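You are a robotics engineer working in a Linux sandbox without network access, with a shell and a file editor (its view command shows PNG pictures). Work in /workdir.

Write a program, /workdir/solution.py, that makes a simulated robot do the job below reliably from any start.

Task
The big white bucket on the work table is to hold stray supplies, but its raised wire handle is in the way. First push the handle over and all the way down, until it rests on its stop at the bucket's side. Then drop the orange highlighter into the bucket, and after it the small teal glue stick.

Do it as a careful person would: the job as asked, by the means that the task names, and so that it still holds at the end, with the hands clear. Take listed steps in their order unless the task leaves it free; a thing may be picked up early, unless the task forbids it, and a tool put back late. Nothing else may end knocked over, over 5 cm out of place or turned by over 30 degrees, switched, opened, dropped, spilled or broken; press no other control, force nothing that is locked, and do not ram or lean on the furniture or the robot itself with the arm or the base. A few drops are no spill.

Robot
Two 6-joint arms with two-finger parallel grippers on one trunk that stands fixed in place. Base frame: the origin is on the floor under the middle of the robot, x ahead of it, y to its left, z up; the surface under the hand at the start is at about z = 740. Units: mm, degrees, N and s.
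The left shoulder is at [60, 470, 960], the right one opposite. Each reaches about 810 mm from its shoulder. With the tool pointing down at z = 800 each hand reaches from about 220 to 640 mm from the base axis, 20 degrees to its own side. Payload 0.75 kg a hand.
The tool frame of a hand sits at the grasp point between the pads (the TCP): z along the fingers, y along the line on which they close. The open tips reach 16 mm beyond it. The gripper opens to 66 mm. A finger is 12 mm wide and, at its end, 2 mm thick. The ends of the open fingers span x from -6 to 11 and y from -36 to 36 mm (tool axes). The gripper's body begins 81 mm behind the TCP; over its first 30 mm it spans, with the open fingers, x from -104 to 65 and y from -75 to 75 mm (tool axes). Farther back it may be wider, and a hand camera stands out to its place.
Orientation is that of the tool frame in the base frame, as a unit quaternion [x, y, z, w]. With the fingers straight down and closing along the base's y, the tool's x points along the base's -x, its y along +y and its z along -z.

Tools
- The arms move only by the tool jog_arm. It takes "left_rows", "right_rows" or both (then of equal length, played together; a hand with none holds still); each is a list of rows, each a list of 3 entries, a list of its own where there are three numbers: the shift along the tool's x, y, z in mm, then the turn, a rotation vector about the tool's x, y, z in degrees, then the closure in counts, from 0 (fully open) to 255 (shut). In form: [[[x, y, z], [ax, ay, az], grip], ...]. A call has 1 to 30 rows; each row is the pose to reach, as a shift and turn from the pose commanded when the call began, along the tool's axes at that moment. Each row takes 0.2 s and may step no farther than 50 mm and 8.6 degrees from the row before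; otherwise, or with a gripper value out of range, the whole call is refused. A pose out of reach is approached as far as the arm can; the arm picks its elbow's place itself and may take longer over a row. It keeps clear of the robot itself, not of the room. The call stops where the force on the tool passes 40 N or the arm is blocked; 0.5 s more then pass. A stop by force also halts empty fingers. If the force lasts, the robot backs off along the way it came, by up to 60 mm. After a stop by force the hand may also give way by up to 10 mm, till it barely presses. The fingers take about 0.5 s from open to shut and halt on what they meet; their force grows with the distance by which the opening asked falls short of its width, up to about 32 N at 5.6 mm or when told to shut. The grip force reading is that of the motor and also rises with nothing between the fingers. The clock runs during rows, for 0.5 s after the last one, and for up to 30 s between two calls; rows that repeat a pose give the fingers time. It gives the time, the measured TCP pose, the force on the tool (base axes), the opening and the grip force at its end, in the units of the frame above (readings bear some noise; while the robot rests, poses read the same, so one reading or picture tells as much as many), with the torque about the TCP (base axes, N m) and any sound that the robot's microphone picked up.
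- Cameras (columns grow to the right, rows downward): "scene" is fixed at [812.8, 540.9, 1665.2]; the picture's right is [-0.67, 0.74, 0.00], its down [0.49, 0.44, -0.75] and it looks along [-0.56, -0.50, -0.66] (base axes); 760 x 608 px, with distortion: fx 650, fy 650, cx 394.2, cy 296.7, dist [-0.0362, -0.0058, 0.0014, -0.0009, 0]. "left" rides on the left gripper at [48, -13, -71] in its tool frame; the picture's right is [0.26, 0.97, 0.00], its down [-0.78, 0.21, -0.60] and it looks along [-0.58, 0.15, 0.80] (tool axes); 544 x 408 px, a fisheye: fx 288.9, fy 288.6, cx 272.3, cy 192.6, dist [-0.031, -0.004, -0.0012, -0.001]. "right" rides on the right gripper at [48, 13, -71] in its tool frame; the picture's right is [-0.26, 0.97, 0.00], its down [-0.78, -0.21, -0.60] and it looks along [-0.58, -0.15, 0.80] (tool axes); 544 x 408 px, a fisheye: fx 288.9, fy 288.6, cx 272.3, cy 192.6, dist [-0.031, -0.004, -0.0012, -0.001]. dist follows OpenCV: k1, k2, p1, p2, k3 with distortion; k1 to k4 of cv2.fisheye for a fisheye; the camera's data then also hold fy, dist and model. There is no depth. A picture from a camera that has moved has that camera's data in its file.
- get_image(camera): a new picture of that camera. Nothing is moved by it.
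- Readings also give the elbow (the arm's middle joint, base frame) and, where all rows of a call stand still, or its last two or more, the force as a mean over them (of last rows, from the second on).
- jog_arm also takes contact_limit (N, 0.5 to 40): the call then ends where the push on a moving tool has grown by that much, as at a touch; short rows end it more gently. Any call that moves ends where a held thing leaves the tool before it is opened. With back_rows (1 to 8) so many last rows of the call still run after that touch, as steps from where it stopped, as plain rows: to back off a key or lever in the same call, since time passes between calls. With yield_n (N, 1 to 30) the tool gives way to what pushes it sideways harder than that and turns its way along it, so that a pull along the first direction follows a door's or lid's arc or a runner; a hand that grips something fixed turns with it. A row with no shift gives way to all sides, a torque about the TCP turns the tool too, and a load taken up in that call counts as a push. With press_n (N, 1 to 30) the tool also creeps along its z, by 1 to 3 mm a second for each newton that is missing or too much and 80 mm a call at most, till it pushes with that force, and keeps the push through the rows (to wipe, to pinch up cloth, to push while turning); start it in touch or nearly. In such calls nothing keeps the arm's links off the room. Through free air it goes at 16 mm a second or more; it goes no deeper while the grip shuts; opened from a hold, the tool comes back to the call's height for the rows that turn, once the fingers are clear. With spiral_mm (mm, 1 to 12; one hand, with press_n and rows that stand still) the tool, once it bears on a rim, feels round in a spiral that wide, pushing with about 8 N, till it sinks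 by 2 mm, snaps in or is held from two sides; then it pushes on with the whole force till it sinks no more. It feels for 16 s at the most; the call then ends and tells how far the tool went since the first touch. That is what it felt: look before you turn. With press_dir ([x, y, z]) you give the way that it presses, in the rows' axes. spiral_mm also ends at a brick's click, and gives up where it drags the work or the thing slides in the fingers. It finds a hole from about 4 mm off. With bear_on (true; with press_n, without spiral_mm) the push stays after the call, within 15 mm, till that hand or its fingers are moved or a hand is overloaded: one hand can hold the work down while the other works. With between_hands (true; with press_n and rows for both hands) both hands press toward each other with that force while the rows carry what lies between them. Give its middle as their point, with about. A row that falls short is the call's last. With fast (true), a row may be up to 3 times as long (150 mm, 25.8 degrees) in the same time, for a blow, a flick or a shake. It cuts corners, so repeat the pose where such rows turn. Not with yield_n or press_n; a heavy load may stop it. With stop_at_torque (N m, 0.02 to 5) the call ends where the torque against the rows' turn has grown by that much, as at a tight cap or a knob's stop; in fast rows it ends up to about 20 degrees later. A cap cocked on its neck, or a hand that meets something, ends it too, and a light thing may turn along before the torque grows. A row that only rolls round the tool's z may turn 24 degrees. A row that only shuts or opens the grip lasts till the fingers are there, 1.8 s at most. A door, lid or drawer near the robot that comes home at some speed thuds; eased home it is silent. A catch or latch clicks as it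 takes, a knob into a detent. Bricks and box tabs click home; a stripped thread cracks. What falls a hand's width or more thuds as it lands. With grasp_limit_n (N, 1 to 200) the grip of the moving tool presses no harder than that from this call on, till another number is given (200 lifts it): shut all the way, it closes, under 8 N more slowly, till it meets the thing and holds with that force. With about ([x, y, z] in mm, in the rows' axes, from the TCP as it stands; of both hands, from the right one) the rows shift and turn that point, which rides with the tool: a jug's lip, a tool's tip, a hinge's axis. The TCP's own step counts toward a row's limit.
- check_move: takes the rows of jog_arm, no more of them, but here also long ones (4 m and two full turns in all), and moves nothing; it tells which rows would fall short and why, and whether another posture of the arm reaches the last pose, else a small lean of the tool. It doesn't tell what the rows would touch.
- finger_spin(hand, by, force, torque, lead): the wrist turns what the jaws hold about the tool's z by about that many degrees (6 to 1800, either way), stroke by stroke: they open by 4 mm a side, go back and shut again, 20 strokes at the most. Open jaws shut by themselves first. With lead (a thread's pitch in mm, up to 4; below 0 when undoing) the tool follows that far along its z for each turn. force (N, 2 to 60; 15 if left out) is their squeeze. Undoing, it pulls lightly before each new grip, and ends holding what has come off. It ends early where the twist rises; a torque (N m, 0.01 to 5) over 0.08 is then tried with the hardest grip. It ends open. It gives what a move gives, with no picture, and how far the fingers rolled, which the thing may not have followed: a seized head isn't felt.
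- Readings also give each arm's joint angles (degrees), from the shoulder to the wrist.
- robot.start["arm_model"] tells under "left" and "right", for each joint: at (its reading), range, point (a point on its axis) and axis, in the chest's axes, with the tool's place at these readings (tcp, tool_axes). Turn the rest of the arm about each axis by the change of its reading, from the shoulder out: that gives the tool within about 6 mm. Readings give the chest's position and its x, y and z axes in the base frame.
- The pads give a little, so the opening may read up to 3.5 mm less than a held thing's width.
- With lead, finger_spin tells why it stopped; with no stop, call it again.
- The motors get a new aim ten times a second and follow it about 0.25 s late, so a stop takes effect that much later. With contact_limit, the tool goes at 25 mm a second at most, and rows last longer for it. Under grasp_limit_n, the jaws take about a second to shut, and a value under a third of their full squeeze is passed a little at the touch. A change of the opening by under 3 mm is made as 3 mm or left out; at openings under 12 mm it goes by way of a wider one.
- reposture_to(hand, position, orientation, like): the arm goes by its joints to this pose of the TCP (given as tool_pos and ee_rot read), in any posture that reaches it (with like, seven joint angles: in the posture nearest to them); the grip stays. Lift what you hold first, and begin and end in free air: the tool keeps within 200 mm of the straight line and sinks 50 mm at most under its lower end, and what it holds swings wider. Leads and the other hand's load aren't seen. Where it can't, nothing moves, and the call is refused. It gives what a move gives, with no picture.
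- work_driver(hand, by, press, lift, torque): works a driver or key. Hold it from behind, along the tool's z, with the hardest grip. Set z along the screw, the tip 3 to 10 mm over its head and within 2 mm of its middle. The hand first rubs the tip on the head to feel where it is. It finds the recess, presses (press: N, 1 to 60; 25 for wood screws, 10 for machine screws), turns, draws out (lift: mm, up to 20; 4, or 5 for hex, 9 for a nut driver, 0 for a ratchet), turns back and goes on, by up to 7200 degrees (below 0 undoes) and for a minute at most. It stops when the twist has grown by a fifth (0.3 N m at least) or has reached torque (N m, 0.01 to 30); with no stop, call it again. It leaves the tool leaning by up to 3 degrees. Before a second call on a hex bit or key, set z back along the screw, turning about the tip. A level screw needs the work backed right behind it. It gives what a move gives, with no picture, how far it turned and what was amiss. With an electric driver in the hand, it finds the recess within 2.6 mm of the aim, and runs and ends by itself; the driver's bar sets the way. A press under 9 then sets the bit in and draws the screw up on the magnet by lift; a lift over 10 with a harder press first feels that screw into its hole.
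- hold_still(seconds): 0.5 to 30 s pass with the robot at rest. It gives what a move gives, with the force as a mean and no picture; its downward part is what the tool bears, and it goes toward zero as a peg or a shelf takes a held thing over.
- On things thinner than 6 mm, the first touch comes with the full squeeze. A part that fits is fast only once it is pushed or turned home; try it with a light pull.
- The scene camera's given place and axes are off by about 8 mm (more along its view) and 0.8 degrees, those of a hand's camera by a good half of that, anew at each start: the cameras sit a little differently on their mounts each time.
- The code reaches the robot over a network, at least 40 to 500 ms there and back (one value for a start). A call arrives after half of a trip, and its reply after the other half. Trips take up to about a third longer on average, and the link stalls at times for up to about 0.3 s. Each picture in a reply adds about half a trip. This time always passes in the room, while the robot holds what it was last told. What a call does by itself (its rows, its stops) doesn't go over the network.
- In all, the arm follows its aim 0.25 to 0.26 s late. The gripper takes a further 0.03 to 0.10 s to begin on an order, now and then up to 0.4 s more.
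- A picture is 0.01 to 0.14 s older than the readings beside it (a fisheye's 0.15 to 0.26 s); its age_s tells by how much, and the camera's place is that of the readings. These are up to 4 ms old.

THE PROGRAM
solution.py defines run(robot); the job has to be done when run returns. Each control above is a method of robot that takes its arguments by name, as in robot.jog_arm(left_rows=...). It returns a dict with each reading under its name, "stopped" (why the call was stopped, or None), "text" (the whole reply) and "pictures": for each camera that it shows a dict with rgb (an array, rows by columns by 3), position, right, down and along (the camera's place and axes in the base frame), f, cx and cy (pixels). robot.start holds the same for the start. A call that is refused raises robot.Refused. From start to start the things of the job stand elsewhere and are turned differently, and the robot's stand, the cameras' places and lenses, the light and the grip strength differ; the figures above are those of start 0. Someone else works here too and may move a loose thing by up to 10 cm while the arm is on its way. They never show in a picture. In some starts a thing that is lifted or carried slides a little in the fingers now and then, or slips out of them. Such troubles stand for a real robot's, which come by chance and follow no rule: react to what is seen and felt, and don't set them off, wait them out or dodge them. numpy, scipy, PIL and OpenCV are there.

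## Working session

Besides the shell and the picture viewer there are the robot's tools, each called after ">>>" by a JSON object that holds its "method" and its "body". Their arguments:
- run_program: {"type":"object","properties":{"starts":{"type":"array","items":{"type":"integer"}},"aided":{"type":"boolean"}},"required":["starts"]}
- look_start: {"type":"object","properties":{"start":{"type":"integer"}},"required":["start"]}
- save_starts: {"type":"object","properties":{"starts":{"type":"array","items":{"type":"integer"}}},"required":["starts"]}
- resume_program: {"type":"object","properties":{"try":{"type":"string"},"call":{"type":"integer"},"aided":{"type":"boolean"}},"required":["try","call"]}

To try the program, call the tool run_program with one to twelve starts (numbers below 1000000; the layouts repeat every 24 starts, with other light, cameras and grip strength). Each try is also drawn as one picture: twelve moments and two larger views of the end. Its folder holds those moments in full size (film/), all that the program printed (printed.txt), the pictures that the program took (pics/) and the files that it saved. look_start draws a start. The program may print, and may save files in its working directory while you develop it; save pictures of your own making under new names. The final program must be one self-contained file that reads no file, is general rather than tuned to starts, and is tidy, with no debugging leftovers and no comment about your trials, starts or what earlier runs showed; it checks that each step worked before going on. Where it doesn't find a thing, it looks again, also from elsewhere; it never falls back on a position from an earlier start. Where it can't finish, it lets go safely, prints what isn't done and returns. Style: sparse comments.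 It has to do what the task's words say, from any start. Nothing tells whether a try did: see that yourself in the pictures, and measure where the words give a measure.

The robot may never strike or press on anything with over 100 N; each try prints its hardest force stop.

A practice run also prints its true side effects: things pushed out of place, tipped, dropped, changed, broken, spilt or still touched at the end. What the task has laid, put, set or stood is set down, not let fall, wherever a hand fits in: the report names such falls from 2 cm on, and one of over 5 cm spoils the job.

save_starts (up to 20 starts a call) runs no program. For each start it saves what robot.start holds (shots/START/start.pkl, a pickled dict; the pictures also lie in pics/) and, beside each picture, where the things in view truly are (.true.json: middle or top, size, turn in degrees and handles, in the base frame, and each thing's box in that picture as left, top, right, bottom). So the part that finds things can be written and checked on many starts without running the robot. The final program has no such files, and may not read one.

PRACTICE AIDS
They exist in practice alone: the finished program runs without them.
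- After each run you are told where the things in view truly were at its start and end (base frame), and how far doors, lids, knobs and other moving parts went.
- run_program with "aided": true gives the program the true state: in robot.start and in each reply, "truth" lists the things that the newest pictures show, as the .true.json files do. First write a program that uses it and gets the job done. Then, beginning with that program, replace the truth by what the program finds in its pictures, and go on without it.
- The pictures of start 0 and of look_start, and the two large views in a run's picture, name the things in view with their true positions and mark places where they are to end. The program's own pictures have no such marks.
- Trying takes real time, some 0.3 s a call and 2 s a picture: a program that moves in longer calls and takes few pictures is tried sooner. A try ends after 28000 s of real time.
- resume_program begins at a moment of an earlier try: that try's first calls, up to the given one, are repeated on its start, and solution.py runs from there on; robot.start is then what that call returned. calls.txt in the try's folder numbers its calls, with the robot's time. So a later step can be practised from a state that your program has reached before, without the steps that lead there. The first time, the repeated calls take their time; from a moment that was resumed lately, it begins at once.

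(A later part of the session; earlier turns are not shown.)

```bash
cd /workdir && cat src/e_arm.py
```

```text
# ---------------------------------------------------------------- arms

@dataclass
class Pose:
    p: np.ndarray
    axes: np.ndarray

    def apply(self, points):
        return self.p + points @ self.axes.T

    def local(self, points):
        return (points - self.p) @ self.axes

    def moved(self, shift):
        return Pose(self.p + shift, self.axes)

    def line_to(self, other, step):
        spin = cv2.Rodrigues(self.axes.T @ other.axes)[0]
        count = int(max(norm(other.p - self.p) / step, np.degrees(np.linalg.norm(spin)) / 5)) + 1
        return [Pose(self.p + (other.p - self.p) * t, self.axes @ cv2.Rodrigues(spin * t)[0])
                for t in np.linspace(0, 1, count + 1)[1:]]


def tool_axes(yaw, pitch, roll=0.0):
    """Fingers leaning from straight down toward yaw by pitch, the camera behind them unless rolled."""
    return turn(UP, yaw) @ turn((0, 1, 0), 180 - pitch) @ turn(UP, roll)


def read_pose(reply, side):
    return Pose(np.array(reply[side + '_tool_pos'], float), Rotation.from_quat(reply[side + '_ee_rot']).as_matrix())


class Room:
    """What the arms have to keep clear of."""

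    def __init__(self):
        self.bucket = None
        self.handle = None
        self.things = {}
        self.clutter = np.zeros((0, 3))

    def move_bucket(self, shift):
        self.bucket = self.bucket + shift
        if self.handle is not None:
            self.handle = self.handle + shift

    def outward(self, point):
        """The direction away from the bucket, for a point beside it."""
        offset = np.zeros(3) if self.bucket is None else (point - self.bucket) * FLAT
        return unit(offset) * (norm(offset) > RIM_R and point[2] < RIM_Z)

    def hidden(self, eye, points):
        """Which points the bucket or the robot's deck hides from the eye."""
        ray = points - eye
        at_edge = eye[2] + ray[:, 2] * (DECK_FRONT + 10 - eye[0]) / np.maximum(ray[:, 0], 1e-6)
        return behind_bucket(eye, self.bucket, points) | ((eye[0] < DECK_FRONT) & (at_edge < DECK_TOP))

    def beside_clutter(self, points):
        return cdist(points[:, :2], self.clutter[:, :2]).min(1, initial=1000)

    def clearance(self, points, radii, skip=()):
        x, z = points[:, 0], points[:, 2]
        ahead, above = x - DECK_FRONT, z - DECK_TOP
        deck = np.where((ahead > 0) & (above > 0), np.hypot(ahead, above), np.maximum(ahead, above))
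        # The robot's own deck is known exactly, so a small gap from it counts double.
        gaps = [2 * (deck - radii - 4) + radii]
        if self.bucket is not None:
            r = norm((points - self.bucket) * FLAT)
            outer = np.where((z > TABLE + 120) & (z < RIM_Z - 15), GRIP_RISE - 10, RIM_R)
            gaps.append(np.hypot(np.maximum(np.maximum(r - outer, RIM_R - 8 - r), 0), np.maximum(z - RIM_Z, 0)))
        if self.handle is not None and 'handle' not in skip:
            gaps.append(cdist(points, self.handle).min(1) - GRIP_R)
        for kind, thing in self.things.items():
            if kind not in skip:
                gaps.append(cdist(points, thing.spine()).min(1) - kind.radius)
        if z.min() < CLUTTER_TOP + 40:
            gaps.append(np.hypot(self.beside_clutter(points), np.maximum(z - CLUTTER_TOP, 0)) + 10)
        return float((np.min(gaps, 0) - radii).min())


class Arm:
    HOUSING = np.vstack([
        block((-24, 24), np.linspace(-75, 75, 7), (-81, -111)),
        block((-104, -80, -55), (-23, 23), (-82, -105, -130)),
        block((42, 65), (-24, 0, 24), (-63, -88)),
    ])
    MOUNT_SHIFTS = block(range(-14, 15, 2), range(-12, 13, 2), range(-16, 17, 2))

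    def __init__(self, robot, side, room):
        self.robot, self.side, self.room = robot, side, room
        model = robot.start['arm_model'][side]
        shoulder, elbow, wrist = np.array(model['point'])[[1, 3, 5]]
        self.shoulder = shoulder + robot.start['chest position']
        self.upper, self.fore, self.hand = norm(np.array([elbow - shoulder, wrist - elbow, model['tcp'] - wrist]))
        lean = (elbow - shoulder) @ unit((wrist - shoulder) * FLAT), (elbow - shoulder)[2]
        bend = np.degrees(np.arctan2(*lean)) - model['at'][1]
        limits = np.array(model['range'])[[0, 1, 3, 4, 5, 6]] + np.array([0, bend, -bend, 0, 0, 0])[:, None]
        self.low = np.maximum(limits[:, 0] + 4, (-100, -60, 18, -80, 12, -180))
        self.high = np.minimum(limits[:, 1] - 4, (100, 90, 150, 80, 180, 180))
        self.reply = robot.start
        self.aim = self.pose
        self.closure = 0
        self.load = None
        self.first_pose = self.pose
        self.mount_match = -(norm(self.MOUNT_SHIFTS) / 45) ** 2
        self.first_view = self.view(robot.start['pictures'][side])

    @property
    def pose(self):
        return read_pose(self.reply, self.side)

    @property
    def width(self):
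        return self.reply[self.side + '_width']

    def facing(self, point):
        return float(bearing(point - self.shoulder))

    def angles(self, pose):
        """Waist, upper arm from upright, elbow, and the wrist's roll, pitch and roll."""
        wrist = pose.p - self.hand * pose.axes[:, 2] - self.shoulder
        span = norm(wrist)
        elbow = np.arccos(np.clip((span ** 2 - self.upper ** 2 - self.fore ** 2) / (2 * self.upper * self.fore), -1, 1))
        lean = np.arccos(wrist[2] / span) - np.arctan2(self.fore * np.sin(elbow), self.upper + self.fore * np.cos(elbow))
        waist = np.arctan2(wrist[1], wrist[0])
        m = tool_axes(np.degrees(waist), 180 - np.degrees(lean + elbow)).T @ pose.axes
        return np.degrees([waist, lean, elbow, np.arctan2(m[1, 2], m[0, 2]), np.arccos(np.clip(m[2, 2], -1, 1)),
                           np.arctan2(m[2, 1], -m[2, 0])])

    def reaches(self, pose, spare=0.0):
        q = self.angles(pose)
        return bool(np.all((q >= self.low + spare) & (q <= self.high - spare)))

    def links(self, q):
        """Elbow, wrist and tool pose at these angles."""
        forearm = tool_axes(q[0], 180 - q[1] - q[2])
        elbow = self.shoulder + self.upper * tool_axes(q[0], 180 - q[1])[:, 2]
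        wrist = elbow + self.fore * forearm[:, 2]
        axes = forearm @ tool_axes(q[3], 180 - q[4], q[5])
        return elbow, wrist, Pose(wrist + self.hand * axes[:, 2], axes)

    def body(self, pose):
        """Spheres that cover the gripper's housing, the wrist and the forearm."""
        elbow, wrist, _ = self.links(self.angles(pose))
        limb = np.vstack([np.linspace(wrist, pose.apply(-125 * UP), 4), np.linspace(elbow, wrist, 9)])
        return np.vstack([pose.apply(self.HOUSING), limb]), np.repeat((0, 39), (len(self.HOUSING), len(limb)))

    def clearance(self, pose, width=None, skip=()):
        fingers = pose.apply(finger_pair(round(self.width if width is None else width)))
        parts = [self.body(pose), (fingers, np.zeros(len(fingers)))]
        if self.load:
            spine = pose.apply(self.load.spine())
            parts += [(spine - sag * UP, np.full(len(spine), self.load.kind.radius)) for sag in (0, SAG)]
        return self.room.clearance(*(np.concatenate(column) for column in zip(*parts)), skip)

    def strain(self, pose):
        """How nearly straight the arm is. A straight arm reads its own friction as a large force."""
        return max(45 - self.angles(pose)[2], 0)

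    def raised(self, pose, z):
        """The pose at another height, leaning outward as far as the arm needs."""
        hinge = heading(self.facing(pose.p) - 90)
        options = []
        for lean in range(0, 70, 5):
            option = Pose(at_height(pose.p, z), turn(hinge, lean) @ pose.axes)
            if self.reaches(option):
                options.append(option)
                if self.strain(option) < 3:
                    break
        return min(options, key=self.strain, default=None)

    def swing(self, start, goal):
        a, b = self.angles(start), self.angles(goal)
        fine = [self.links(q)[2] for q in np.linspace(a, b, 21)]
        longest = max(norm(one.p - other.p) for one, other in zip(fine, fine[1:]))
        count = int(max(20 * longest / 28, np.abs(b - a).sum() / 9, np.abs(b - a).max() / 5)) + 1
        return [self.links(q)[2] for q in np.linspace(a, b, count + 1)[1:-1]] + [goal]

    def route(self, goal, skip=(), level=0):
        """A way up, across and down that keeps its distance, and crosses at the level or as little above it as it can."""
        start = self.aim
        hang = (start.p - start.apply(self.load.spine()))[:, 2].max() + self.load.kind.radius if self.load else TIP
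        lowest = max(min(start.p[2], goal.p[2]), CLUTTER_TOP + 35 + max(hang, TIP))
        ends = [(end.p, self.clearance(end, skip=skip) - 3) for end in (start, goal)]
        best, best_margin = None, -np.inf
        if start.p[2] > RIM_Z and self.clearance(start) < 60:
            level = max(level, start.p[2] + 25)
        levels = sorted(np.arange(lowest, 1260, 25), key=lambda z: (z < level - 20, abs(z - level)))
        for berth, z in itertools.product((0, 60), levels):
            up, over = (end if end.p[2] >= z - 1 else self.raised(end.moved(berth * self.room.outward(end.p)), z)
                        for end in (start, goal))
            if up is None or over is None:
                continue
            rise = start.line_to(up, 25) if up is not start else []
            fall = over.line_to(goal, 20) if over is not goal else []
            if not all(self.reaches(pose, -3) for pose in rise + fall):
                continue
            path = rise + self.swing(up, over) + fall
            gaps = np.array([self.clearance(pose, skip=skip) for pose in path])
            wanted = [min(35, *(gap + 0.3 * max(norm(pose.p - p) - 40, 0) for p, gap in ends)) for pose in path]
            margin = (gaps - wanted).min()
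            if margin >= 0:
                return path
            if margin > best_margin and gaps.min() >= min(12, *(gap - 3 for _, gap in ends)):
                best, best_margin = path, margin
        if best is None:
            raise Trouble(f'the {self.side} arm has no clear way')
        return best

    def follow(self, path, **options):
        """Play the poses as rows. Returns False if the robot cut the motion short."""
        for i in range(0, len(path), 30):
            part = path[i:i + 30]
            rows = [[self.aim.local(pose.p).tolist(),
                     Rotation.from_matrix(self.aim.axes.T @ pose.axes).as_rotvec(degrees=True).tolist(),
                     self.closure] for pose in part]
            self.reply = self.robot.jog_arm(**{self.side + '_rows': rows}, **options)
            cut_short = self.reply['stopped'] or 'as far as the arm can' in self.reply['text']
            self.aim = self.pose if cut_short else part[-1]
            if self.load and not self.grips(self.load.kind):
                name, self.load = self.load.kind.name, None
                raise Trouble(f'the {name} slipped out of the fingers')
            if cut_short:
                return False
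        return True

    def grips(self, kind):
        return -7 < self.width - 2 * kind.radius < 5

    def travel(self, goal, skip=(), level=0):
        for _ in range(3):
            if self.follow(self.route(goal, skip, level)):
                return
        raise Trouble(f'the {self.side} arm was stopped on its way')

    def back_off(self, shift):
        """Go straight along the shift, as far as the arm reaches."""
        path = self.aim.line_to(self.aim.moved(shift), 15)
        self.follow(list(itertools.takewhile(lambda pose: self.reaches(pose, -2), path)))

    def slide(self, goal, step=12):
        """Go straight to the goal, allowing for how far the soft joints now trail the command."""
        return self.follow(self.aim.line_to(Pose(self.aim.p + goal.p - self.pose.p, goal.axes), step))

    def settle(self, goal, tolerance=3.0):
        """Close in on the goal. The height is let be within a few millimetres, as friction only makes it hunt."""
        for _ in range(4):
            error = goal.p - self.pose.p
            error[2] *= abs(error[2]) > 5
            blocked = self.aim.p[2] - self.pose.p[2] < -20 and error[2] < 0
            if blocked or norm(error) < tolerance or not self.slide(Pose(self.pose.p + error, goal.axes)):
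                break

    def touch_down(self):
        """Creep down until the fingers or their load rest lightly on the table."""
        for count in range(4):
            before = self.pose.p[2]
            if not self.follow([self.aim] * 10, press_n=3, press_dir=(-UP @ self.aim.axes).tolist()):
                break
            self.aim = Pose(at_height(self.aim.p, self.pose.p[2] - 5), self.aim.axes)
            note('sunk', before - self.pose.p[2])
            if count and before - self.pose.p[2] < 4:
                break

    def set_width(self, width):
        closure = int(np.clip(round(255 * (1 - width / OPEN_WIDTH)), 0, 255))
        if closure != self.closure:
            self.closure = closure
            self.follow([self.aim] * 4)

    def sees(self, pose, points):
        """Which points the hand camera would show from that pose, with the fingers open."""
        view = self.first_view
        pixels = view.project(self.first_pose.apply(pose.local(points)))
        spread = pixels[..., None, :] + 12 * heading(np.arange(0, 360, 90.0))[:, :2]
        return np.isfinite(view.sample(view.white, spread)).all(-1)

    def camera_at(self, pose):
        return pose.apply(self.first_pose.local(self.first_view.position))

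    def view(self, picture):
        """Every picture of the open fingers helps to tell where the camera sits on the hand."""
        view = View(picture)
        if self.width > 40:
            self.mount_match += view.finger_match(self.pose, self.width, self.MOUNT_SHIFTS)
        return view.ride_on(self.pose, self.width, self.MOUNT_SHIFTS[self.mount_match.argmax()])

    def look(self):
        self.reply = self.robot.hold_still(seconds=0.5)
        return self.view(self.robot.get_image(camera=self.side)['pictures'][self.side])


@lru_cache(maxsize=None)
def finger_pair(width):
    return np.vstack([finger_shape(width, 1), finger_shape(width, -1)])
```

```bash
cd /workdir && sed -n 1,330p src/f_job.py
```

```text
# ---------------------------------------------------------------- the job

def best_of(options):
    """The choice with the highest score among (score, choice) pairs, or None."""
    return max(options, key=lambda option: option[0], default=(None, None))[1]


def grasp_pose(thing, grasp, width=None):
    """The hand's pose for a grasp: yaw, pitch, sideways lean and place along the thing."""
    yaw, pitch, lean, along = grasp
    if thing.standing:
        axes = tool_axes(yaw, pitch)
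        return Pose(at_height(thing.centre, thing.top - 25) - PAD_X * axes[:, 0], axes)
    yaw += (bearing(thing.axis) - yaw + 90) % 180 - 90
    axes = tool_axes(yaw, pitch) @ turn((1, 0, 0), lean)
    tips = (finger_pair(width or thing.gape) @ axes[2]).min()
    height = -tips - thing.kind.radius
    aside = heading(yaw + 90) * (axes[:, 2] @ heading(yaw + 90)) * height / axes[2, 2]
    return Pose(at_height(thing.centre + along * heading(yaw) + aside, TABLE - tips), axes)


class Job:
    def __init__(self, robot):
        self.robot = robot
        self.room = Room()
        self.right, self.left = self.arms = [Arm(robot, side, self.room) for side in ('right', 'left')]
        self.scene_bias = np.zeros(3)
        self.label_yaw = None
        self.handle_angle = UPRIGHT
        self.lifted_from = {}
        self.used = []

    def scene(self):
        return View(self.robot.get_image(camera='scene')['pictures']['scene'])

    def other(self, arm):
        return self.left if arm is self.right else self.right

    def repeats(self, pose, within=30):
        """How many poses like this one the step has used; a new round prefers others."""
        return sum(norm(pose.p - used.p) < within and np.trace(pose.axes.T @ used.axes) > 2.8 for used in self.used)

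    def park(self, arm):
        home = Pose(at_height(arm.shoulder + (230, 0, 0), 1160), tool_axes(0, 0))
        if norm(arm.aim.p - home.p) > 30:
            arm.travel(home)

    def look_from(self, arm, pose):
        self.used.append(pose)
        self.park(self.other(arm))
        arm.travel(pose)
        arm.set_width(OPEN_WIDTH)
        return arm.look()

    # ---- the bucket and its handle

    def view_from_side(self, centre, merit):
        """A picture of the whole bucket, from the place with the highest merit(arm, pose, direction of view)."""
        options = []
        for arm, direction in itertools.product(self.arms, range(-80, 81, 10)):
            squint = bearing(arm.first_pose.axes.T @ arm.first_view.axes[:, 2] * (-1, 1, 0))
            pose = Pose(at_height(centre, 1150) - 290 * heading(direction), tool_axes(direction - squint * 0.7, 17))
            if abs(pose.p[1]) < 520 and pose.p[0] > 110 and arm.reaches(pose, 3) and arm.clearance(pose) > 50:
                score = merit(arm, pose, direction) - 0.3 * (arm is self.left) - self.repeats(pose, 120)
                options.append((score, (arm, pose)))
        if not options:
            raise Trouble('there is no place to view the bucket from')
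        return self.look_from(*best_of(options))

    def search_bucket(self):
        for y in (-200, -200, 100, -400):
            spot = np.array([480.0, y, 0])
            sight = sight_bucket(self.view_from_side(spot, lambda arm, _, direction: -abs(direction - arm.facing(spot)) / 90))
            if sight:
                return sight
        raise Trouble('the bucket was not found')

    def study_bucket(self):
        """Find the bucket and the yaw of its label, which tells the side that the handle folds to."""
        overview = sight_bucket(self.scene())
        sights = [overview or self.search_bucket()]
        yaws = np.arange(0, 360, 2.0)
        for views_left in range(4, -1, -1):
            centre = np.average([s.centre for s in sights], 0, [s.support ** 2 for s in sights])
            found, seen = np.sum([handle_match(sight, yaws, self.handle_angle) for sight in sights], 0)
            yaw, share = yaws[found.argmax()], found.max() / max(seen[found.argmax()], 1)
            votes = sum(label_votes(sight, yaw) - label_votes(sight, yaw + 180) for sight in sights)
            self.room.bucket = centre
            self.room.handle = handle_shape(centre, yaw, self.handle_angle).reshape(-1, 3)
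            self.scene_bias = centre - overview.centre if overview else self.scene_bias
            note('study', centre, yaw, votes, share, [round(s.support, 2) for s in sights])
            sure = len(sights) > 1 and (abs(votes) >= 16 and share > 0.5 or not views_left and abs(votes) >= 6 and share > 0.4)
            if sure or share > 0.6:
                self.label_yaw = yaw if votes > 0 else yaw + 180
            if sure:
                return
            if views_left:
                view = self.view_from_side(centre, lambda _, __, direction: abs(heading(direction) @ heading(yaw)))
                sight = sight_bucket(view, centre)
                if sight and norm(sight.centre - centre) < 65:
                    sights.append(sight)
                elif sight and sight.support > 0.5:
                    self.room.move_bucket(sight.centre - centre)
                    raise Trouble('the bucket has moved')
        raise Trouble('the pictures do not show which way the handle folds')

    def track_bucket(self, *views):
        """Follow the bucket in these pictures. Returns its sights, and whether it has been moved."""
        sights = list(filter(None, (sight_bucket(view, self.room.bucket) for view in views)))
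        note('track', [(s.view.fisheye, round(s.support, 2), (s.centre + self.scene_bias * (not s.view.fisheye) - self.room.bucket).round().tolist()) for s in sights])
        for sight in sorted(sights, key=lambda sight: sight.view.fisheye):
            bias, support, tolerance = (0, 0.55, 45) if sight.view.fisheye else (self.scene_bias, 0.42, 15)
            if sight.support > support:
                shift = sight.centre + bias - self.room.bucket
                if norm(shift) < tolerance:
                    break
                self.room.move_bucket(shift)
                return sights, True
        return sights, False

    def check_bucket(self, arm):
        if self.track_bucket(arm.look(), self.scene())[1]:
            raise Trouble('the bucket has moved')

    def measure_handle(self):
        """The handle's angle above level. One that no picture shows is down behind the bucket."""
        self.track_bucket(self.scene())
        centre, yaw = self.room.bucket, self.label_yaw
        shapes = np.array([handle_shape(centre, yaw, angle) for angle in (STOP, STOP, UPRIGHT)])
        angles, yaws = np.meshgrid(np.arange(STOP, UPRIGHT + 1, 5), yaw + np.arange(-6, 7, 3))
        found = seen = np.zeros(angles.shape)

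        def merit(arm, pose, _):
            return 2 * np.mean(arm.sees(pose, shapes) & ~behind_bucket(arm.camera_at(pose), centre, shapes))

        for _ in range(3):
            for sight in self.track_bucket(self.view_from_side(self.room.bucket, merit), self.scene())[0]:
                counts = np.reshape(handle_match(sight, yaws, angles), (2, *angles.shape))
                found, seen = found + counts[0], seen + counts[1]
            share = (found / np.maximum(seen, 30)).max(0)
            note('angles', share.round(2), seen[2])
            if share.max() > 0.55:
                return angles[0, share.argmax()]
        if seen[:, -1].max() < 40:
            raise Trouble('the handle cannot be seen')
        return UPRIGHT if share[-1] > 0.45 else STOP

    def plan_push(self):
        """An arm with the start and end of a sweep in which its shut fingers reach through the handle."""
        centre, yaw, angle = self.room.bucket, self.label_yaw, self.handle_angle
        axis, rise, forward = heading(yaw), rising(yaw, angle), rising(yaw, angle - 90)
        falling = np.vstack([handle_shape(centre, yaw, a).reshape(-1, 3)[::2] for a in np.arange(angle - 15, STOP, -15)])
        options = []
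        for arm, place, swivel, pitch, roll in itertools.product(
                self.arms, (90, 72, 108, 55, 125, 42, 138, 32, 148), range(-60, 61, 15), range(10, 81, 10), (0, 60, -60)):
            along, up, _ = heading(place)
            contact = at_height(centre, PIVOT_Z) + (WIRE_SPAN + (WIRE_RISE - WIRE_SPAN) * up) * (along * axis + up * rise)
            axes = tool_axes(arm.facing(contact) + swivel, pitch, roll)
            inward = -axes[:, 2] @ (along * axis + up * rise)
            if inward < 0.6:
                continue
            touch = Pose(contact + (34 / inward - TIP) * axes[:, 2], axes)
            end = touch.moved(50 * forward)
            for run_up in (80, 65, 50):
                start = touch.moved(-run_up * forward)
                if not (arm.reaches(start, 2) and arm.reaches(end, 2) and arm.raised(start, 1150)):
                    continue
                points, radii = arm.body(end)
                gap = min(arm.clearance(start, 0), arm.clearance(arm.raised(start, start.p[2] + 40) or start, 0),
                          arm.clearance(end, 0, ['handle']), (cdist(points, falling).min(1) - radii).min())
                cost = (0.2 * abs(place - 90) + 0.05 * (pitch + abs(swivel) + abs(roll)) + 3 * (arm is self.left)
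                        + 0.6 * max(arm.strain(start), arm.strain(end)) + 15 * self.repeats(start))
                if gap > 12:
                    options.append((min(gap, 45) - cost, (arm, start, end)))
        if not options:
            raise Trouble('the handle is out of reach')
        return best_of(options)

    def fold_handle(self):
        """One round of work on the handle. Returns True once it is seen to rest on its stop."""
        if self.label_yaw is not None:
            self.handle_angle = self.measure_handle()
            if self.handle_angle <= STOP + 10:
                self.room.handle = None
                return True
        self.study_bucket()
        arm, start, end = self.plan_push()
        note('push', arm.side, self.room.bucket, self.label_yaw, start.p, arm.clearance(start, 0), arm.angles(start))
        self.park(self.other(arm))
        arm.travel(arm.raised(start, 1150))
        self.check_bucket(arm)
        self.used.append(start)
        arm.set_width(0)
        arm.travel(start)
        arm.settle(start, 6)
        self.check_bucket(arm)
        arm.slide(end, 8)
        arm.back_off(-60 * end.axes[:, 2])
        return False

    # ---- finding and taking a thing

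    def spot(self, view, kind, near=None, within=np.inf):
        """The best match of the thing on the table, outside the bucket, or None."""
        for thing in sight_things(view, kind, near):
            outside = self.room.bucket is None or norm((thing.centre - self.room.bucket) * FLAT) > FOOT_R
            if outside and (near is None or norm((thing.centre - near) * FLAT) < within):
                return thing
        return None

    def lookout(self, arm, spot, yaws, heights):
        """A pose from which the hand camera shows the table around the spot, or None."""
        spot = at_height(spot, TABLE + 20)
        around = spot + np.vstack([r * heading(np.arange(0, 360, 30.0)) for r in (25, 60, 75, 120)])
        options = []
        for yaw, z, back, pitch in itertools.product(yaws, heights, (-30, 10, 50, 90, 130), (0, -15, 15)):
            pose = Pose(at_height(spot, z) - back * heading(yaw), tool_axes(yaw, pitch))
            if arm.reaches(pose, 3) and arm.clearance(pose, OPEN_WIDTH) > 30:
                eye = arm.camera_at(pose)
                shown = arm.sees(pose, around) & ~self.room.hidden(eye, around)
                cost = 0.002 * (norm(eye - spot) + abs(pitch) + arm.strain(pose)) + 0.1 * (yaw != yaws[0])
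                options.append((shown.mean() - cost - 0.3 * self.repeats(pose, 50), pose))
        return best_of(options)

    def find(self, kind):
        """Look for the thing with the scene camera, first as the arms stand and then with them parked."""
        view = self.scene()
        self.track_bucket(view)
        thing = self.spot(view, kind)
        if thing is None or thing.match < 0.5:
            for arm in self.arms:
                self.park(arm)
            thing = self.spot(self.scene(), kind)
        return thing

    def search(self, kind):
        """Look for the thing with the hands, all over the table."""
        last = self.room.things.pop(kind, None)
        spots = [last.centre] if last else []
        spots += [self.room.bucket + 200 * heading(direction) for direction in (135, 200, 70, 270, 0)]
        spots += [np.array([x, y, 0.0]) for x, y in ((330, 180), (330, 420), (540, 250), (300, -30))]
        for spot in spots:
            arm = self.left if spot[1] > 0 else self.right
            pose = self.lookout(arm, spot, arm.facing(spot) + np.array([0, 45, -45]), (1060, 1140))
            thing = pose and self.spot(self.look_from(arm, pose), kind)
            if thing and thing.match > 0.5:
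                return thing
        raise Trouble(f'the {kind.name} was not found')

    def grasps(self, arm, thing):
        """The grasps from above that this arm can make, with their scores."""
        facing = arm.facing(thing.centre)
        if thing.standing:
            grasps = itertools.product(facing + np.arange(-150, 151, 15), range(-30, 31, 10), [0], [0])
        else:
            spare = thing.kind.length / 2 - 22
            grasps = itertools.product(bearing(thing.axis) + np.array([0, 180]), (0, 12, -12, 25, -25, 40, -40),
                                       (0, 10, -10, 20, -20), np.linspace(-spare, spare, 5))
        for grasp in grasps:
            pose = grasp_pose(thing, grasp)
            if arm.reaches(pose, 6) and arm.reaches(pose.moved(90 * UP), 2):
                gap = min(arm.clearance(pose.moved(z * UP), thing.gape, [thing.kind]) for z in (0, 45, 90))
                overhang = np.mean(self.room.beside_clutter(pose.apply(arm.HOUSING)) < 15)
                cost = (0.25 * abs(grasp[1]) + 0.6 * abs(grasp[2]) + 0.15 * abs(grasp[3]) + 0.02 * abs(arm.angles(pose)[5])
                        + 0.4 * arm.strain(pose) + 10 * overhang + 12 * self.repeats(pose, 25))
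                if gap > 5:
                    yield min(gap, 35) - cost, grasp

    def choose_arm(self, thing):
        """The arm with the best grasp, favouring one that also reaches the bucket."""
        load = Thing(thing.kind, np.zeros(3), UP if thing.standing else heading(0))
        options = []
        for arm in self.arms:
            bonus = 25 * (self.drop_pose(arm, load) is not None)
            options += [(score + bonus, (arm, grasp)) for score, grasp in self.grasps(arm, thing)]
        if not options:
            raise Trouble(f'the {thing.kind.name} is out of reach')
        return best_of(options)

    def resight(self, view, thing, within):
        seen = self.spot(view, thing.kind, thing.centre, within)
        note('resight', thing.kind.name, seen)
        if seen is None:
            raise Trouble(f'the {thing.kind.name} is not where it was seen')
        self.room.things[thing.kind] = seen
        return seen

    def survey(self, view, thing):
        """Note what stands around the thing."""
        for kind, known in self.room.things.items():
            seen = self.spot(view, kind, known.centre, 130)
            if kind is not thing.kind and seen and seen.match > 0.6:
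                self.room.things[kind] = seen
        cells, _, occupied = table_cells(view, thing.centre, 150)
        for known in self.room.things.values():
            body = known.spine()
            shadow = view.on_level(view.project(np.vstack([body, 2 * body[[0, -1]] - body[[1, -2]]])), TABLE)
            occupied &= cdist(cells.reshape(-1, 3), shadow).min(1).reshape(occupied.shape) > 3 * known.kind.radius
        self.room.clutter = cells[occupied][::3]

    def line_up(self, arm, thing):
        """Bring the open fingers just above the thing. Returns it as last seen, and the grasp."""
        planned = grasp = None

        def above():
            pose = grasp_pose(thing, grasp)
            return Pose(at_height(pose.p, thing.top + TIP + 30), pose.axes)

        for _ in range(5):
            if (planned is None or norm(thing.centre - planned.centre) > 15
                    or abs(thing.axis @ planned.axis) < 0.98):
                planned, grasp = thing, best_of(self.grasps(arm, thing))
                note('grasp', arm.side, grasp, len(self.room.clutter))
                if grasp is None:
                    raise Trouble(f'the {arm.side} hand cannot get at the {thing.kind.name}')
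                arm.set_width(thing.gape)
                arm.travel(above(), [thing.kind])
            arm.settle(above(), 4)
            thing = self.resight(arm.look(), thing, 50)
            if abs(thing.axis @ planned.axis) >= 0.98 and norm((above().p - arm.pose.p) * FLAT) < 8:
                return thing, grasp
        raise Trouble(f'the hand did not get in line with the {thing.kind.name}')

    def pick(self, thing):
        kind = thing.kind
        self.room.things[kind] = thing
        arm, grasp = self.choose_arm(thing)
        yaws = (grasp[0], arm.facing(thing.centre))
        pose = self.lookout(arm, thing.centre, yaws, (TABLE + 190, TABLE + 240, TABLE + 300))
```

```bash
cd /workdir && sed -n 331,800p src/f_job.py; cat dev.py
```

```text
        view = self.look_from(arm, pose or grasp_pose(thing, grasp).moved(90 * UP))
        try:
            thing = self.resight(view, thing, 170)
            self.survey(view, thing)
            thing, grasp = self.line_up(arm, thing)
            self.grip(arm, thing, grasp)
        except Trouble:
            self.used.append(grasp_pose(thing, grasp))
            raise
        finally:
            self.room.clutter = np.zeros((0, 3))
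        self.lifted_from[kind] = arm.pose
        del self.room.things[kind]
        arm.back_off(90 * UP)
        return arm

    def grip(self, arm, thing, grasp):
        kind = thing.kind
        hover = 0 if thing.standing else 10 * UP
        pose = grasp_pose(thing, grasp).moved(hover)
        arm.slide(pose, 8)
        note('first', arm.pose.p - pose.p, arm.aim.p - arm.pose.p)
        arm.settle(pose, 3)
        note('down', arm.pose.p - pose.p, arm.aim.p - arm.pose.p)
        if arm.pose.p[2] > pose.p[2] + 7:
            raise Trouble(f'something keeps the fingers from the {kind.name}')
        seen = self.resight(arm.look(), thing, 25)
        note('offset', arm.pose.local(grasp_pose(seen, grasp).p))
        if seen.standing != thing.standing:
            raise Trouble(f'the {kind.name} stands otherwise than it seemed')
        thing = Thing(kind, (thing.centre + seen.centre) / 2, thing.axis)
        if grasp[2]:
            # Leaning fingers can sink farther once they are nearly shut.
            arm.set_width(2 * kind.radius + 10)
        arm.settle(grasp_pose(thing, grasp, round(arm.width)).moved(hover), 3.5)
        if not thing.standing:
            arm.touch_down()
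            note('touch', arm.pose.p - grasp_pose(thing, grasp, round(arm.width)).p, arm.aim.p - arm.pose.p, arm.reply[arm.side + '_contact_force'])
        arm.set_width(0)
        note('width', arm.width)
        if not arm.grips(kind):
            raise Trouble(f'the fingers missed the {kind.name}')
        arm.load = Thing(kind, arm.pose.local(thing.centre), thing.axis @ arm.pose.axes)

    # ---- putting it away

    def drop_pose(self, arm, load):
        """A pose that holds the load low in the bucket's mouth, or None."""
        centre = self.room.bucket
        facing = arm.facing(centre)
        options = []
        for pitch, roll, short, z in itertools.product(range(0, 61, 10), (0, 45, -45), (0, 25), (-25, 0, 25, 45, 65)):
            axes = tool_axes(facing, pitch, roll)
            pose = Pose(at_height(centre - short * heading(facing) - axes @ load.centre, RIM_Z + z), axes)
            if arm.reaches(pose, 3) and arm.raised(pose, RIM_Z + 90):
                gap = arm.clearance(pose, OPEN_WIDTH)
                if gap > 22 and norm((pose.apply(load.spine()) - centre) * FLAT).max() < RIM_R - 45:
                    cost = 0.2 * z + 0.1 * pitch + 0.4 * short + 0.05 * abs(roll) + 0.3 * arm.strain(pose)
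                    options.append((min(gap, 35) - cost, pose))
        return best_of(options)

    def drop(self, arm, pose):
        self.used.append(pose)
        # The load may swing down in the fingers, so it crosses the rim with its whole length to spare.
        hang = norm(arm.load.spine()).max() + arm.load.kind.radius
        hover = arm.raised(pose, RIM_Z + SAG + 25 + hang) or arm.raised(pose, RIM_Z + 90)
        arm.travel(hover, level=hover.p[2])
        self.check_bucket(arm)
        arm.travel(pose)
        arm.settle(pose, 8)
        self.check_bucket(arm)
        note('drop', arm.side, arm.angles(pose), _rel(arm.load.kind), arm.pose.apply(arm.load.centre) - self.room.bucket)
        load, arm.load = arm.load, None
        arm.set_width(load.gape)

    def set_down(self, arm, taker=None):
        """Stand or lay the load on a bare spot of the table, for a taker if there is one."""
        load = arm.load
        held = self.lifted_from[load.kind]
        cells, bare, _ = table_cells(self.scene(), (350, 0), 300)
        space = cv2.distanceTransform(bare.astype(np.uint8), cv2.DIST_L2, 3) * 5
        spots = [(min(room, 110) - 0.1 * norm(cell[:2] - (340, 0)), cell)
                 for cell, room in zip(cells[::4, ::4].reshape(-1, 3), space[::4, ::4].flat) if cell[0] > DECK_FRONT + 90]
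        for _, spot in sorted(spots, key=lambda option: -option[0])[:150]:
            for swivel in (0, 45, -45, 90, -90):
                axes = turn(UP, arm.facing(spot) - arm.facing(held.p) + swivel) @ held.axes
                pose = Pose(at_height(spot - axes @ load.centre, held.p[2]), axes)
                thing = Thing(load.kind, pose.apply(load.centre), axes @ load.axis)
                if (arm.reaches(pose, 6) and arm.reaches(pose.moved(90 * UP), 2) and arm.clearance(pose, OPEN_WIDTH) > 45
                        and (taker is None or any(score > 22 for score, _ in self.grasps(taker, thing)))):
                    arm.travel(pose.moved(90 * UP))
                    self.release(arm, pose)
                    self.room.things[load.kind] = thing
                    return
        raise Trouble(f'there is no free spot for the {load.kind.name}')

    def release(self, arm, pose):
        arm.slide(pose.moved(15 * UP), 10)
        arm.touch_down()
        note('set down', pose.p, arm.pose.p - pose.p)
        load, arm.load = arm.load, None
        arm.set_width(2 * load.kind.radius + 28)
        arm.back_off(90 * UP)

    def in_bucket(self, kind):
        centre = self.room.bucket
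        floor = at_height(centre, TABLE + 10) + np.vstack([r * heading(np.arange(0, 360, 30.0)) for r in (50, 85, 105)])
        options = []
        for arm, pitch, roll, back, aside, z in itertools.product(
                self.arms, (-10, 0, 15, 30, 45), (0, 90, -90, 160, -160), (0, 40), (-40, 0, 40), (1030, 1070)):
            facing = arm.facing(centre)
            pose = Pose(at_height(centre, z) - back * heading(facing) + aside * heading(facing + 90),
                        tool_axes(facing, pitch, roll))
            if arm.reaches(pose, 3) and arm.clearance(pose, OPEN_WIDTH) > 30:
                eye = arm.camera_at(pose)
                mouth = floor + (eye - floor) * (RIM_Z - TABLE) / (eye[2] - TABLE)
                shown = arm.sees(pose, floor) & (norm((mouth - centre) * FLAT) < RIM_R - 25)
                cost = abs(roll) / 2000 + norm(pose.p - arm.aim.p) / 4000 + arm.strain(pose) / 200
                options.append((shown.mean() - cost - 0.3 * self.repeats(pose, 50), (arm, pose)))
        return bool(options) and shows_inside(self.look_from(*best_of(options)), kind, centre)

    def deliver(self, kind):
        """One round of work on a thing. Returns True once it is seen to lie in the bucket."""
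        arm = next((arm for arm in self.arms if arm.load), None)
        if arm is None:
            thing = self.find(kind)
            note('found', thing)
            if thing is None and kind in self.lifted_from and self.in_bucket(kind):
                return True
            arm = self.pick(thing or self.search(kind))
        pose = self.drop_pose(arm, arm.load)
        if pose is None or self.repeats(pose) > 2 and self.drop_pose(self.other(arm), arm.load):
            self.set_down(arm, self.other(arm))
            self.park(arm)
            return False
        self.drop(arm, pose)
        return self.in_bucket(kind)

    # ---- going on after trouble

    def lift_clear(self):
        for arm in self.arms:
            if arm.pose.p[2] < TABLE + 130:
                if arm.load is None and 4 < arm.width < 40:
                    arm.set_width(arm.width + 20)
                arm.back_off(90 * UP)

    def attempt(self, step, rounds):
        self.used = []
        for _ in range(rounds):
            try:
                self.lift_clear()
                if step():
                    return True
            except (Trouble, self.robot.Refused) as trouble:
                print(f'Looking again: {trouble}')
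        return False

    def withdraw(self, arm):
        """Set down what the hand holds and park it. Returns True when that is done."""
        if arm.load:
            self.set_down(arm)
        self.park(arm)
        return True


def run(robot):
    job = Job(robot)
    view = job.scene()
    job.room.things = {kind: thing for kind in (HIGHLIGHTER, GLUE_STICK) for thing in sight_things(view, kind)[:1]}
    steps = [('folding the handle down', job.fold_handle, 7),
             ('dropping the highlighter into the bucket', lambda: job.deliver(HIGHLIGHTER), 12),
             ('dropping the glue stick into the bucket', lambda: job.deliver(GLUE_STICK), 12)]
    while steps and job.attempt(*steps[0][1:]):
        steps.pop(0)
    undone = [name for name, _, _ in steps]
    for arm in sorted(job.arms, key=lambda arm: arm.load is None):
        if not job.attempt(lambda: job.withdraw(arm), 3):
            undone.append(f'parking the {arm.side} arm')
    print('Not done: ' + ', '.join(undone) if undone else 'Done')


# ======== dev
import pickle, traceback, time as _time
np.set_printoptions(precision=1, suppress=True, linewidth=250)
_LOG = []; _REC = []; _ST = {'clock': 0, 'n': 0, 'truth': {}}
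def note(*a):
    _LOG.append(f"[{_ST['n']} {_ST['clock']:.0f}s] " + ' '.join(
        (f'{x.centre} ax {bearing(x.axis):.0f} {"S" if x.standing else "L"} m{x.match:.2f}' + _err(x)) if isinstance(x, Thing)
        else str(np.round(x, 2).tolist()) if isinstance(x, (np.ndarray, float)) or (isinstance(x, tuple) and x and not isinstance(x[0], str)) else str(x) for x in a))
def _err(t):
    o = _ST['truth'].get('highlighter' if t.kind is HIGHLIGHTER else 'glue stick')
    return f" err {t.centre - o['centre']}" if o else ''
def _rel(kind):
    o, b = _ST['truth'].get('highlighter' if kind is HIGHLIGHTER else 'glue stick'), _ST['truth'].get('gesso bucket')
    return (np.array(o['centre']) - np.array(b['centre']) * FLAT) if o and b else None
class _Spy:
    def __init__(s, robot):
        s.r = robot; s.Refused = robot.Refused; s.start = robot.start; s.last = robot.start; s.take(robot.start)
    def take(s, r):
        t = r.get('truth') or []
        for o in (t.get('things', []) if isinstance(t, dict) else t): _ST['truth'][o['name']] = o
    def __getattr__(s, name):
        def call(**kw):
            r = getattr(s.r, name)(**kw); _ST['n'] += 1; s.take(r)
            if 'clock' in r: s.last = r; _ST['clock'] = r['clock']
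            if r.get('stopped'): note('STOPPED', r['stopped'][:110], *[r[k] for k in r if k.startswith(r['stopped'].split('(')[1][:4]) and k.endswith(('pos', 'force', 'angles'))] if '(' in r['stopped'] else [])
            for line in r['text'].splitlines():
                if not line.startswith(('clock', 'left_', 'right_', 'chest', 'taken', 'stops so far')) and 'joints allow' not in line and line != r.get('stopped'): note('TEXT', line[:200])
            if name == 'get_image':
                c = kw['camera']; pic = dict(r['pictures'][c]); pic['rgb'] = cv2.imencode('.png', pic['rgb'])[1]
                _REC.append(dict(n=_ST['n'], cam=c, pic=pic, truth=dict(_ST['truth']), read={k: v for k, v in s.last.items() if k.startswith(('left_', 'right_'))}))
            return r
        return call
_run = run
_print = print
def print(*a):
    note('PRINT', *a); _print(*a)
def run(robot):
    t = _time.process_time()
    try:
        _run(_Spy(robot))
    except Exception:
        note(traceback.format_exc()); raise
    finally:
        note('cpu', _time.process_time() - t)
        open('log.txt', 'w').write('\n'.join(_LOG) + '\n'); pickle.dump(_REC, open('rec.pkl', 'wb'))
```

```bash
cd /workdir && cat tmp/common.py tmp/ed.py tmp/lg.sh tmp/recpic.py; echo ------; cat tmp/t26.py tmp/t27.py; echo -----; cat tmp/t17.py; ls; ls runs 2>/dev/null | tail -30
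```

```text
from mont import *; import json, time
def truth(i):
    T={}
    for c in ['scene','left','right']:
        for o in json.load(open(f'/workdir/shots/{i}/pics/000_{c}.true.json'))['things']: T[o['name']]=o
    return T
def view(s,c):
    import sol
    return sol.View(s['pictures'][c]) if c=='scene' else sol.View(s['pictures'][c]).ride_on(sol.read_pose(s,c),s[c+'_width'],np.zeros(3))
import glob, os
def recs(pattern='*'):
    import sol
    for f in sorted(glob.glob(f'/workdir/runs/{pattern}/rec.pkl')):
        name=f.split('/')[-2]
        for r in pickle.load(open(f,'rb')):
            r['run']=name
            yield r
def rview(r):
    import sol
    pic=dict(r['pic']); pic['rgb']=cv2.imdecode(pic['rgb'],1); c=r['cam']
    v=sol.View(pic)
    if c=='scene': return v
    P,w=sol.read_pose(r['read'],c),r['read'][c+'_width']; S=sol.Arm.MOUNT_SHIFTS; k=(r['run'],c)
    if k not in MOUNT:
        a=sol.View(pic); MOUNT[k]=-(sol.norm(S)/45)**2
    if w>40: MOUNT[k]=MOUNT[k]+v.finger_match(P,w,S)
    return v.ride_on(P,w,S[MOUNT[k].argmax()])
MOUNT={}
def side_view(r):
    return r['cam']!='scene' and r['read'][r['cam']+'_tool_pos'][2]>1120
def sub(path, pairs):
    path='/workdir/'+path
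    s=open(path).read()
    for a,b in pairs:
        assert s.count(a)==1,(path,a,s.count(a))
        s=s.replace(a,b)
    open(path,'w').write(s)
def between(path,a,b,new):
    path='/workdir/'+path
    s=open(path).read(); i=s.index(a); j=s.index(b,i)
    open(path,'w').write(s[:i]+new+s[j:])
# usage: lg.sh RUN PATTERN
for d in /workdir/runs/$1_start*; do echo "== $(basename $d)"; grep -E "$2" $d/log.txt | cut -c1-${3:-190}; done
from common import *; import sys
out=[];lab=[]
for spec in sys.argv[1:]:
    run,ns=spec.split(':'); ns=[int(n) for n in ns.split(',')]
    for r in recs(run):
        if r['n'] in ns: out.append(cv2.resize(cv2.imdecode(r['pic']['rgb'],1),(544,408))); lab.append(f"{r['run']} {r['n']}")
n=len(out); cols=2 if n<=4 else 3 if n<=9 else 4
mont(out,cols,'/workdir/tmp/m.png',min(1,1600/(544*cols)),lab)
------
from common import *; import sol
np.set_printoptions(precision=2,suppress=True,linewidth=220)
out=[]
last={}
for r in recs('0*'):
    b=r['truth'].get('gesso bucket'); bail=r['truth'].get('lower bucket bail')
    if r['n']>46 or not b: continue
    v=rview(r)
    if not bail or bail['centre'][2]>900: continue
    if r['cam']!='scene' and not (side_view(r) and r['read'][r['cam']+'_width']>60): continue
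    if r['cam']=='scene' and last.get(r['run']): continue
    if r['cam']=='scene': last[r['run']]=1
    c=np.array(b['centre'])*sol.FLAT; yaw=b['yaw']+180
    s=sol.sight_bucket(v,c)
    if not s: continue
    out.append((r['run'],r['n'],r['cam'],s,yaw))
pickle.dump(out,open('hs.pkl','wb'))
from common import *; import sol
np.set_printoptions(precision=2,suppress=True,linewidth=220)
for run,n,cam,s,yaw in pickle.load(open('hs.pkl','rb')):
    angles,yaws=np.meshgrid(np.arange(-45,91,5),yaw+np.arange(-6,7,3))
    f,seen=np.reshape(sol.handle_match(s,yaws,angles),(2,*angles.shape)); share=(f/np.maximum(seen,30)).max(0)
    g=sol.handle_shape(s.centre,yaw,-30)[2,8]; ray=sol.unit(g-s.view.position); sens=np.linalg.norm(np.cross(ray,sol.rising(yaw,60)))
    print(run[:11].ljust(11),n,cam[0],'sens %.2f'%sens,'seen',seen[2,3],'best',angles[0,share.argmax()],share[:9],'rest %.2f'%share[9:].max())
-----
from mock import *
st=load(0); rng=np.random.default_rng(1)
cases=[(i,np.array(truth(i)['gesso bucket']['centre'])*[1,1,0],truth(i)['gesso bucket']['yaw']+180) for i in range(24)]
cases+=[('r',np.array([rng.uniform(360,640),rng.uniform(-420,20),0]),rng.uniform(0,360)) for _ in range(60)]
for name,c,yaw in cases:
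    m=Mock(st); j=sol.Job(m); j.room.bucket=c; j.room.handle=sol.handle_shape(c,yaw,90).reshape(-1,3)
    t=time.time()
    try:
        arm,a,b=j.plan_push(yaw); t=time.time()-t
        j.park(j.other(arm)); m.trace=[]; arm.travel(arm.raised(a,1150)); arm.set_width(0); arm.travel(a)
        g=min(arm.clearance(p,0) for _,p in m.trace)
        arm.slide(b); arm.back_off(-60*b.axes[:,2])
        arm.look=lambda: None
        for a_ in j.arms: a_.look=lambda: None
        j.view_from_side(c,lambda *a:0)
        pitch=np.degrees(np.arccos(-a.axes[2,2]))
        if name!='r' or g<25 or min(arm.angles(a)[2],arm.angles(b)[2])<35: print(name,c[:2],int(yaw%360),arm.side,'start',a.p,'pitch %.0f'%pitch,'gap %.0f path %.0f'%(arm.clearance(a,0),g),'bend',np.array([arm.angles(a)[2],arm.angles(b)[2]]),'%.1fs'%t)
    except sol.Trouble as e: print(name,c[:2],int(yaw%360),'TROUBLE',e)
build.sh
dev.py
lib0.py
pics
runs
shots
solution.py
src
src_v1
start0
tmp
004_start4
004_start8
005_start0
006_start1
006_start12
006_start17
006_start18
006_start2
006_start7
007_start12
008_start12
008_start17
008_start3
008_start7
009_start7
010_start7
011_start7
012_start7
013_start12
014_start7
015_start7
016_start10
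016_start15
016_start16
016_start22
016_start23
016_start5
016_start6
016_start9
017_start6
```

```bash
cd /workdir && cat tmp/mock.py tmp/t18.py; nproc; free -g
```

```text
from common import *; import sol
from scipy.spatial.transform import Rotation as R
np.set_printoptions(precision=0,suppress=True,linewidth=200)
class Mock:
    class Refused(Exception): pass
    def __init__(s,st): s.start=st; s.r={k:v for k,v in st.items()}; s.r.update(stopped=None,text=''); s.rows=0; s.trace=[]
    def jog_arm(s,**kw):
        for side in ('left','right'):
            rows=kw.get(side+'_rows')
            if not rows: continue
            P=sol.read_pose(s.r,side); prev=(np.zeros(3),R.identity())
            for sh,rv,g in rows:
                q=R.from_rotvec(rv,degrees=True)
                assert np.linalg.norm(np.array(sh)-prev[0])<=50 and np.degrees((prev[1].inv()*q).magnitude())<=8.6,'row too long'
                prev=(np.array(sh),q); s.trace.append((side,sol.Pose(P.apply(np.array(sh)),P.axes@q.as_matrix())))
            s.r=dict(s.r); s.r[side+'_tool_pos']=s.trace[-1][1].p; s.r[side+'_ee_rot']=R.from_matrix(s.trace[-1][1].axes).as_quat()
            s.r[side+'_width']=max(66*(1-g/255),getattr(s,'hold',0)); s.rows+=len(rows)
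        return s.r
from mock import *
st=load(0); rng=np.random.default_rng(1)
H,G=sol.HIGHLIGHTER,sol.GLUE_STICK
bad=0;n=0
for rep in range(3):
  for i in range(24):
    T=truth(i); c=np.array(T['gesso bucket']['centre'])*[1,1,0]
    for kind in (H,G):
        h=sol.Thing(H,np.array(T['highlighter']['centre']),sol.heading(T['highlighter']['yaw'])); g=sol.Thing(G,np.array(T['glue stick']['centre']),sol.UP)
        t=h if kind is H else g
        if rep:
            for _ in range(100):
                p=t.centre+rng.uniform(50,100)*sol.heading(rng.uniform(0,360))
                if p[0]>200 and sol.norm((p-c)*sol.FLAT)>170 and (kind is G or sol.norm((p-g.centre)*sol.FLAT)>70): break
            t.centre=p
            if rep==2 and kind is G: t.centre[2]=752.3; t.axis=sol.heading(rng.uniform(0,360))
        m=Mock(st); j=sol.Job(m); j.room.bucket=c; j.room.things={H:h,G:g} if kind is H else {G:g}
        t0=time.time(); n+=1
        try:
            arm,grasp=j.choose_arm(t); sc=max(s for s,_ in j.grasps(arm,t))
            lk=j.lookout(arm,t.centre,(grasp[0],arm.facing(t.centre)),(930,980,1040))
            P=sol.grasp_pose(t,grasp)
            j.park(j.other(arm)); arm.travel(lk or P.moved(90*sol.UP)); arm.set_width(t.gape); arm.travel(sol.Pose(sol.at_height(P.p,t.top+46),P.axes),[kind]); arm.slide(P)
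            m.hold=2*kind.radius-1; arm.set_width(0); arm.load=sol.Thing(kind,P.local(t.centre),t.axis@P.axes); del j.room.things[kind]; arm.back_off(90*sol.UP)
            d=j.drop_pose(arm,arm.load)
            if d: j.check_bucket=lambda a:None; j.drop(arm,d)
            vis=arm.sees(lk,t.spine()).mean() if lk else -1
            if rep==0 or sc<15 or vis<1: print(rep,i,kind.name[:4],t.centre[:2],'S' if t.standing else int(sol.bearing(t.axis)),arm.side,np.array(grasp),'score %.0f gap %.0f'%(sc,arm.clearance(P,t.gape) ),'look',lk and (lk.p-t.centre),vis,'drop',d and (d.p-c,int(np.degrees(np.arccos(-d.axes[2,2])))),'%.1fs'%(time.time()-t0))
        except sol.Trouble as e: bad+=1; print(rep,i,kind.name[:4],t.centre[:2],'S' if t.standing else int(sol.bearing(t.axis)),'TROUBLE',e)
print(bad,n)
2
               total        used        free      shared  buff/cache   available
Mem:               3           0           2           0           0           3
Swap:              0           0           0
```

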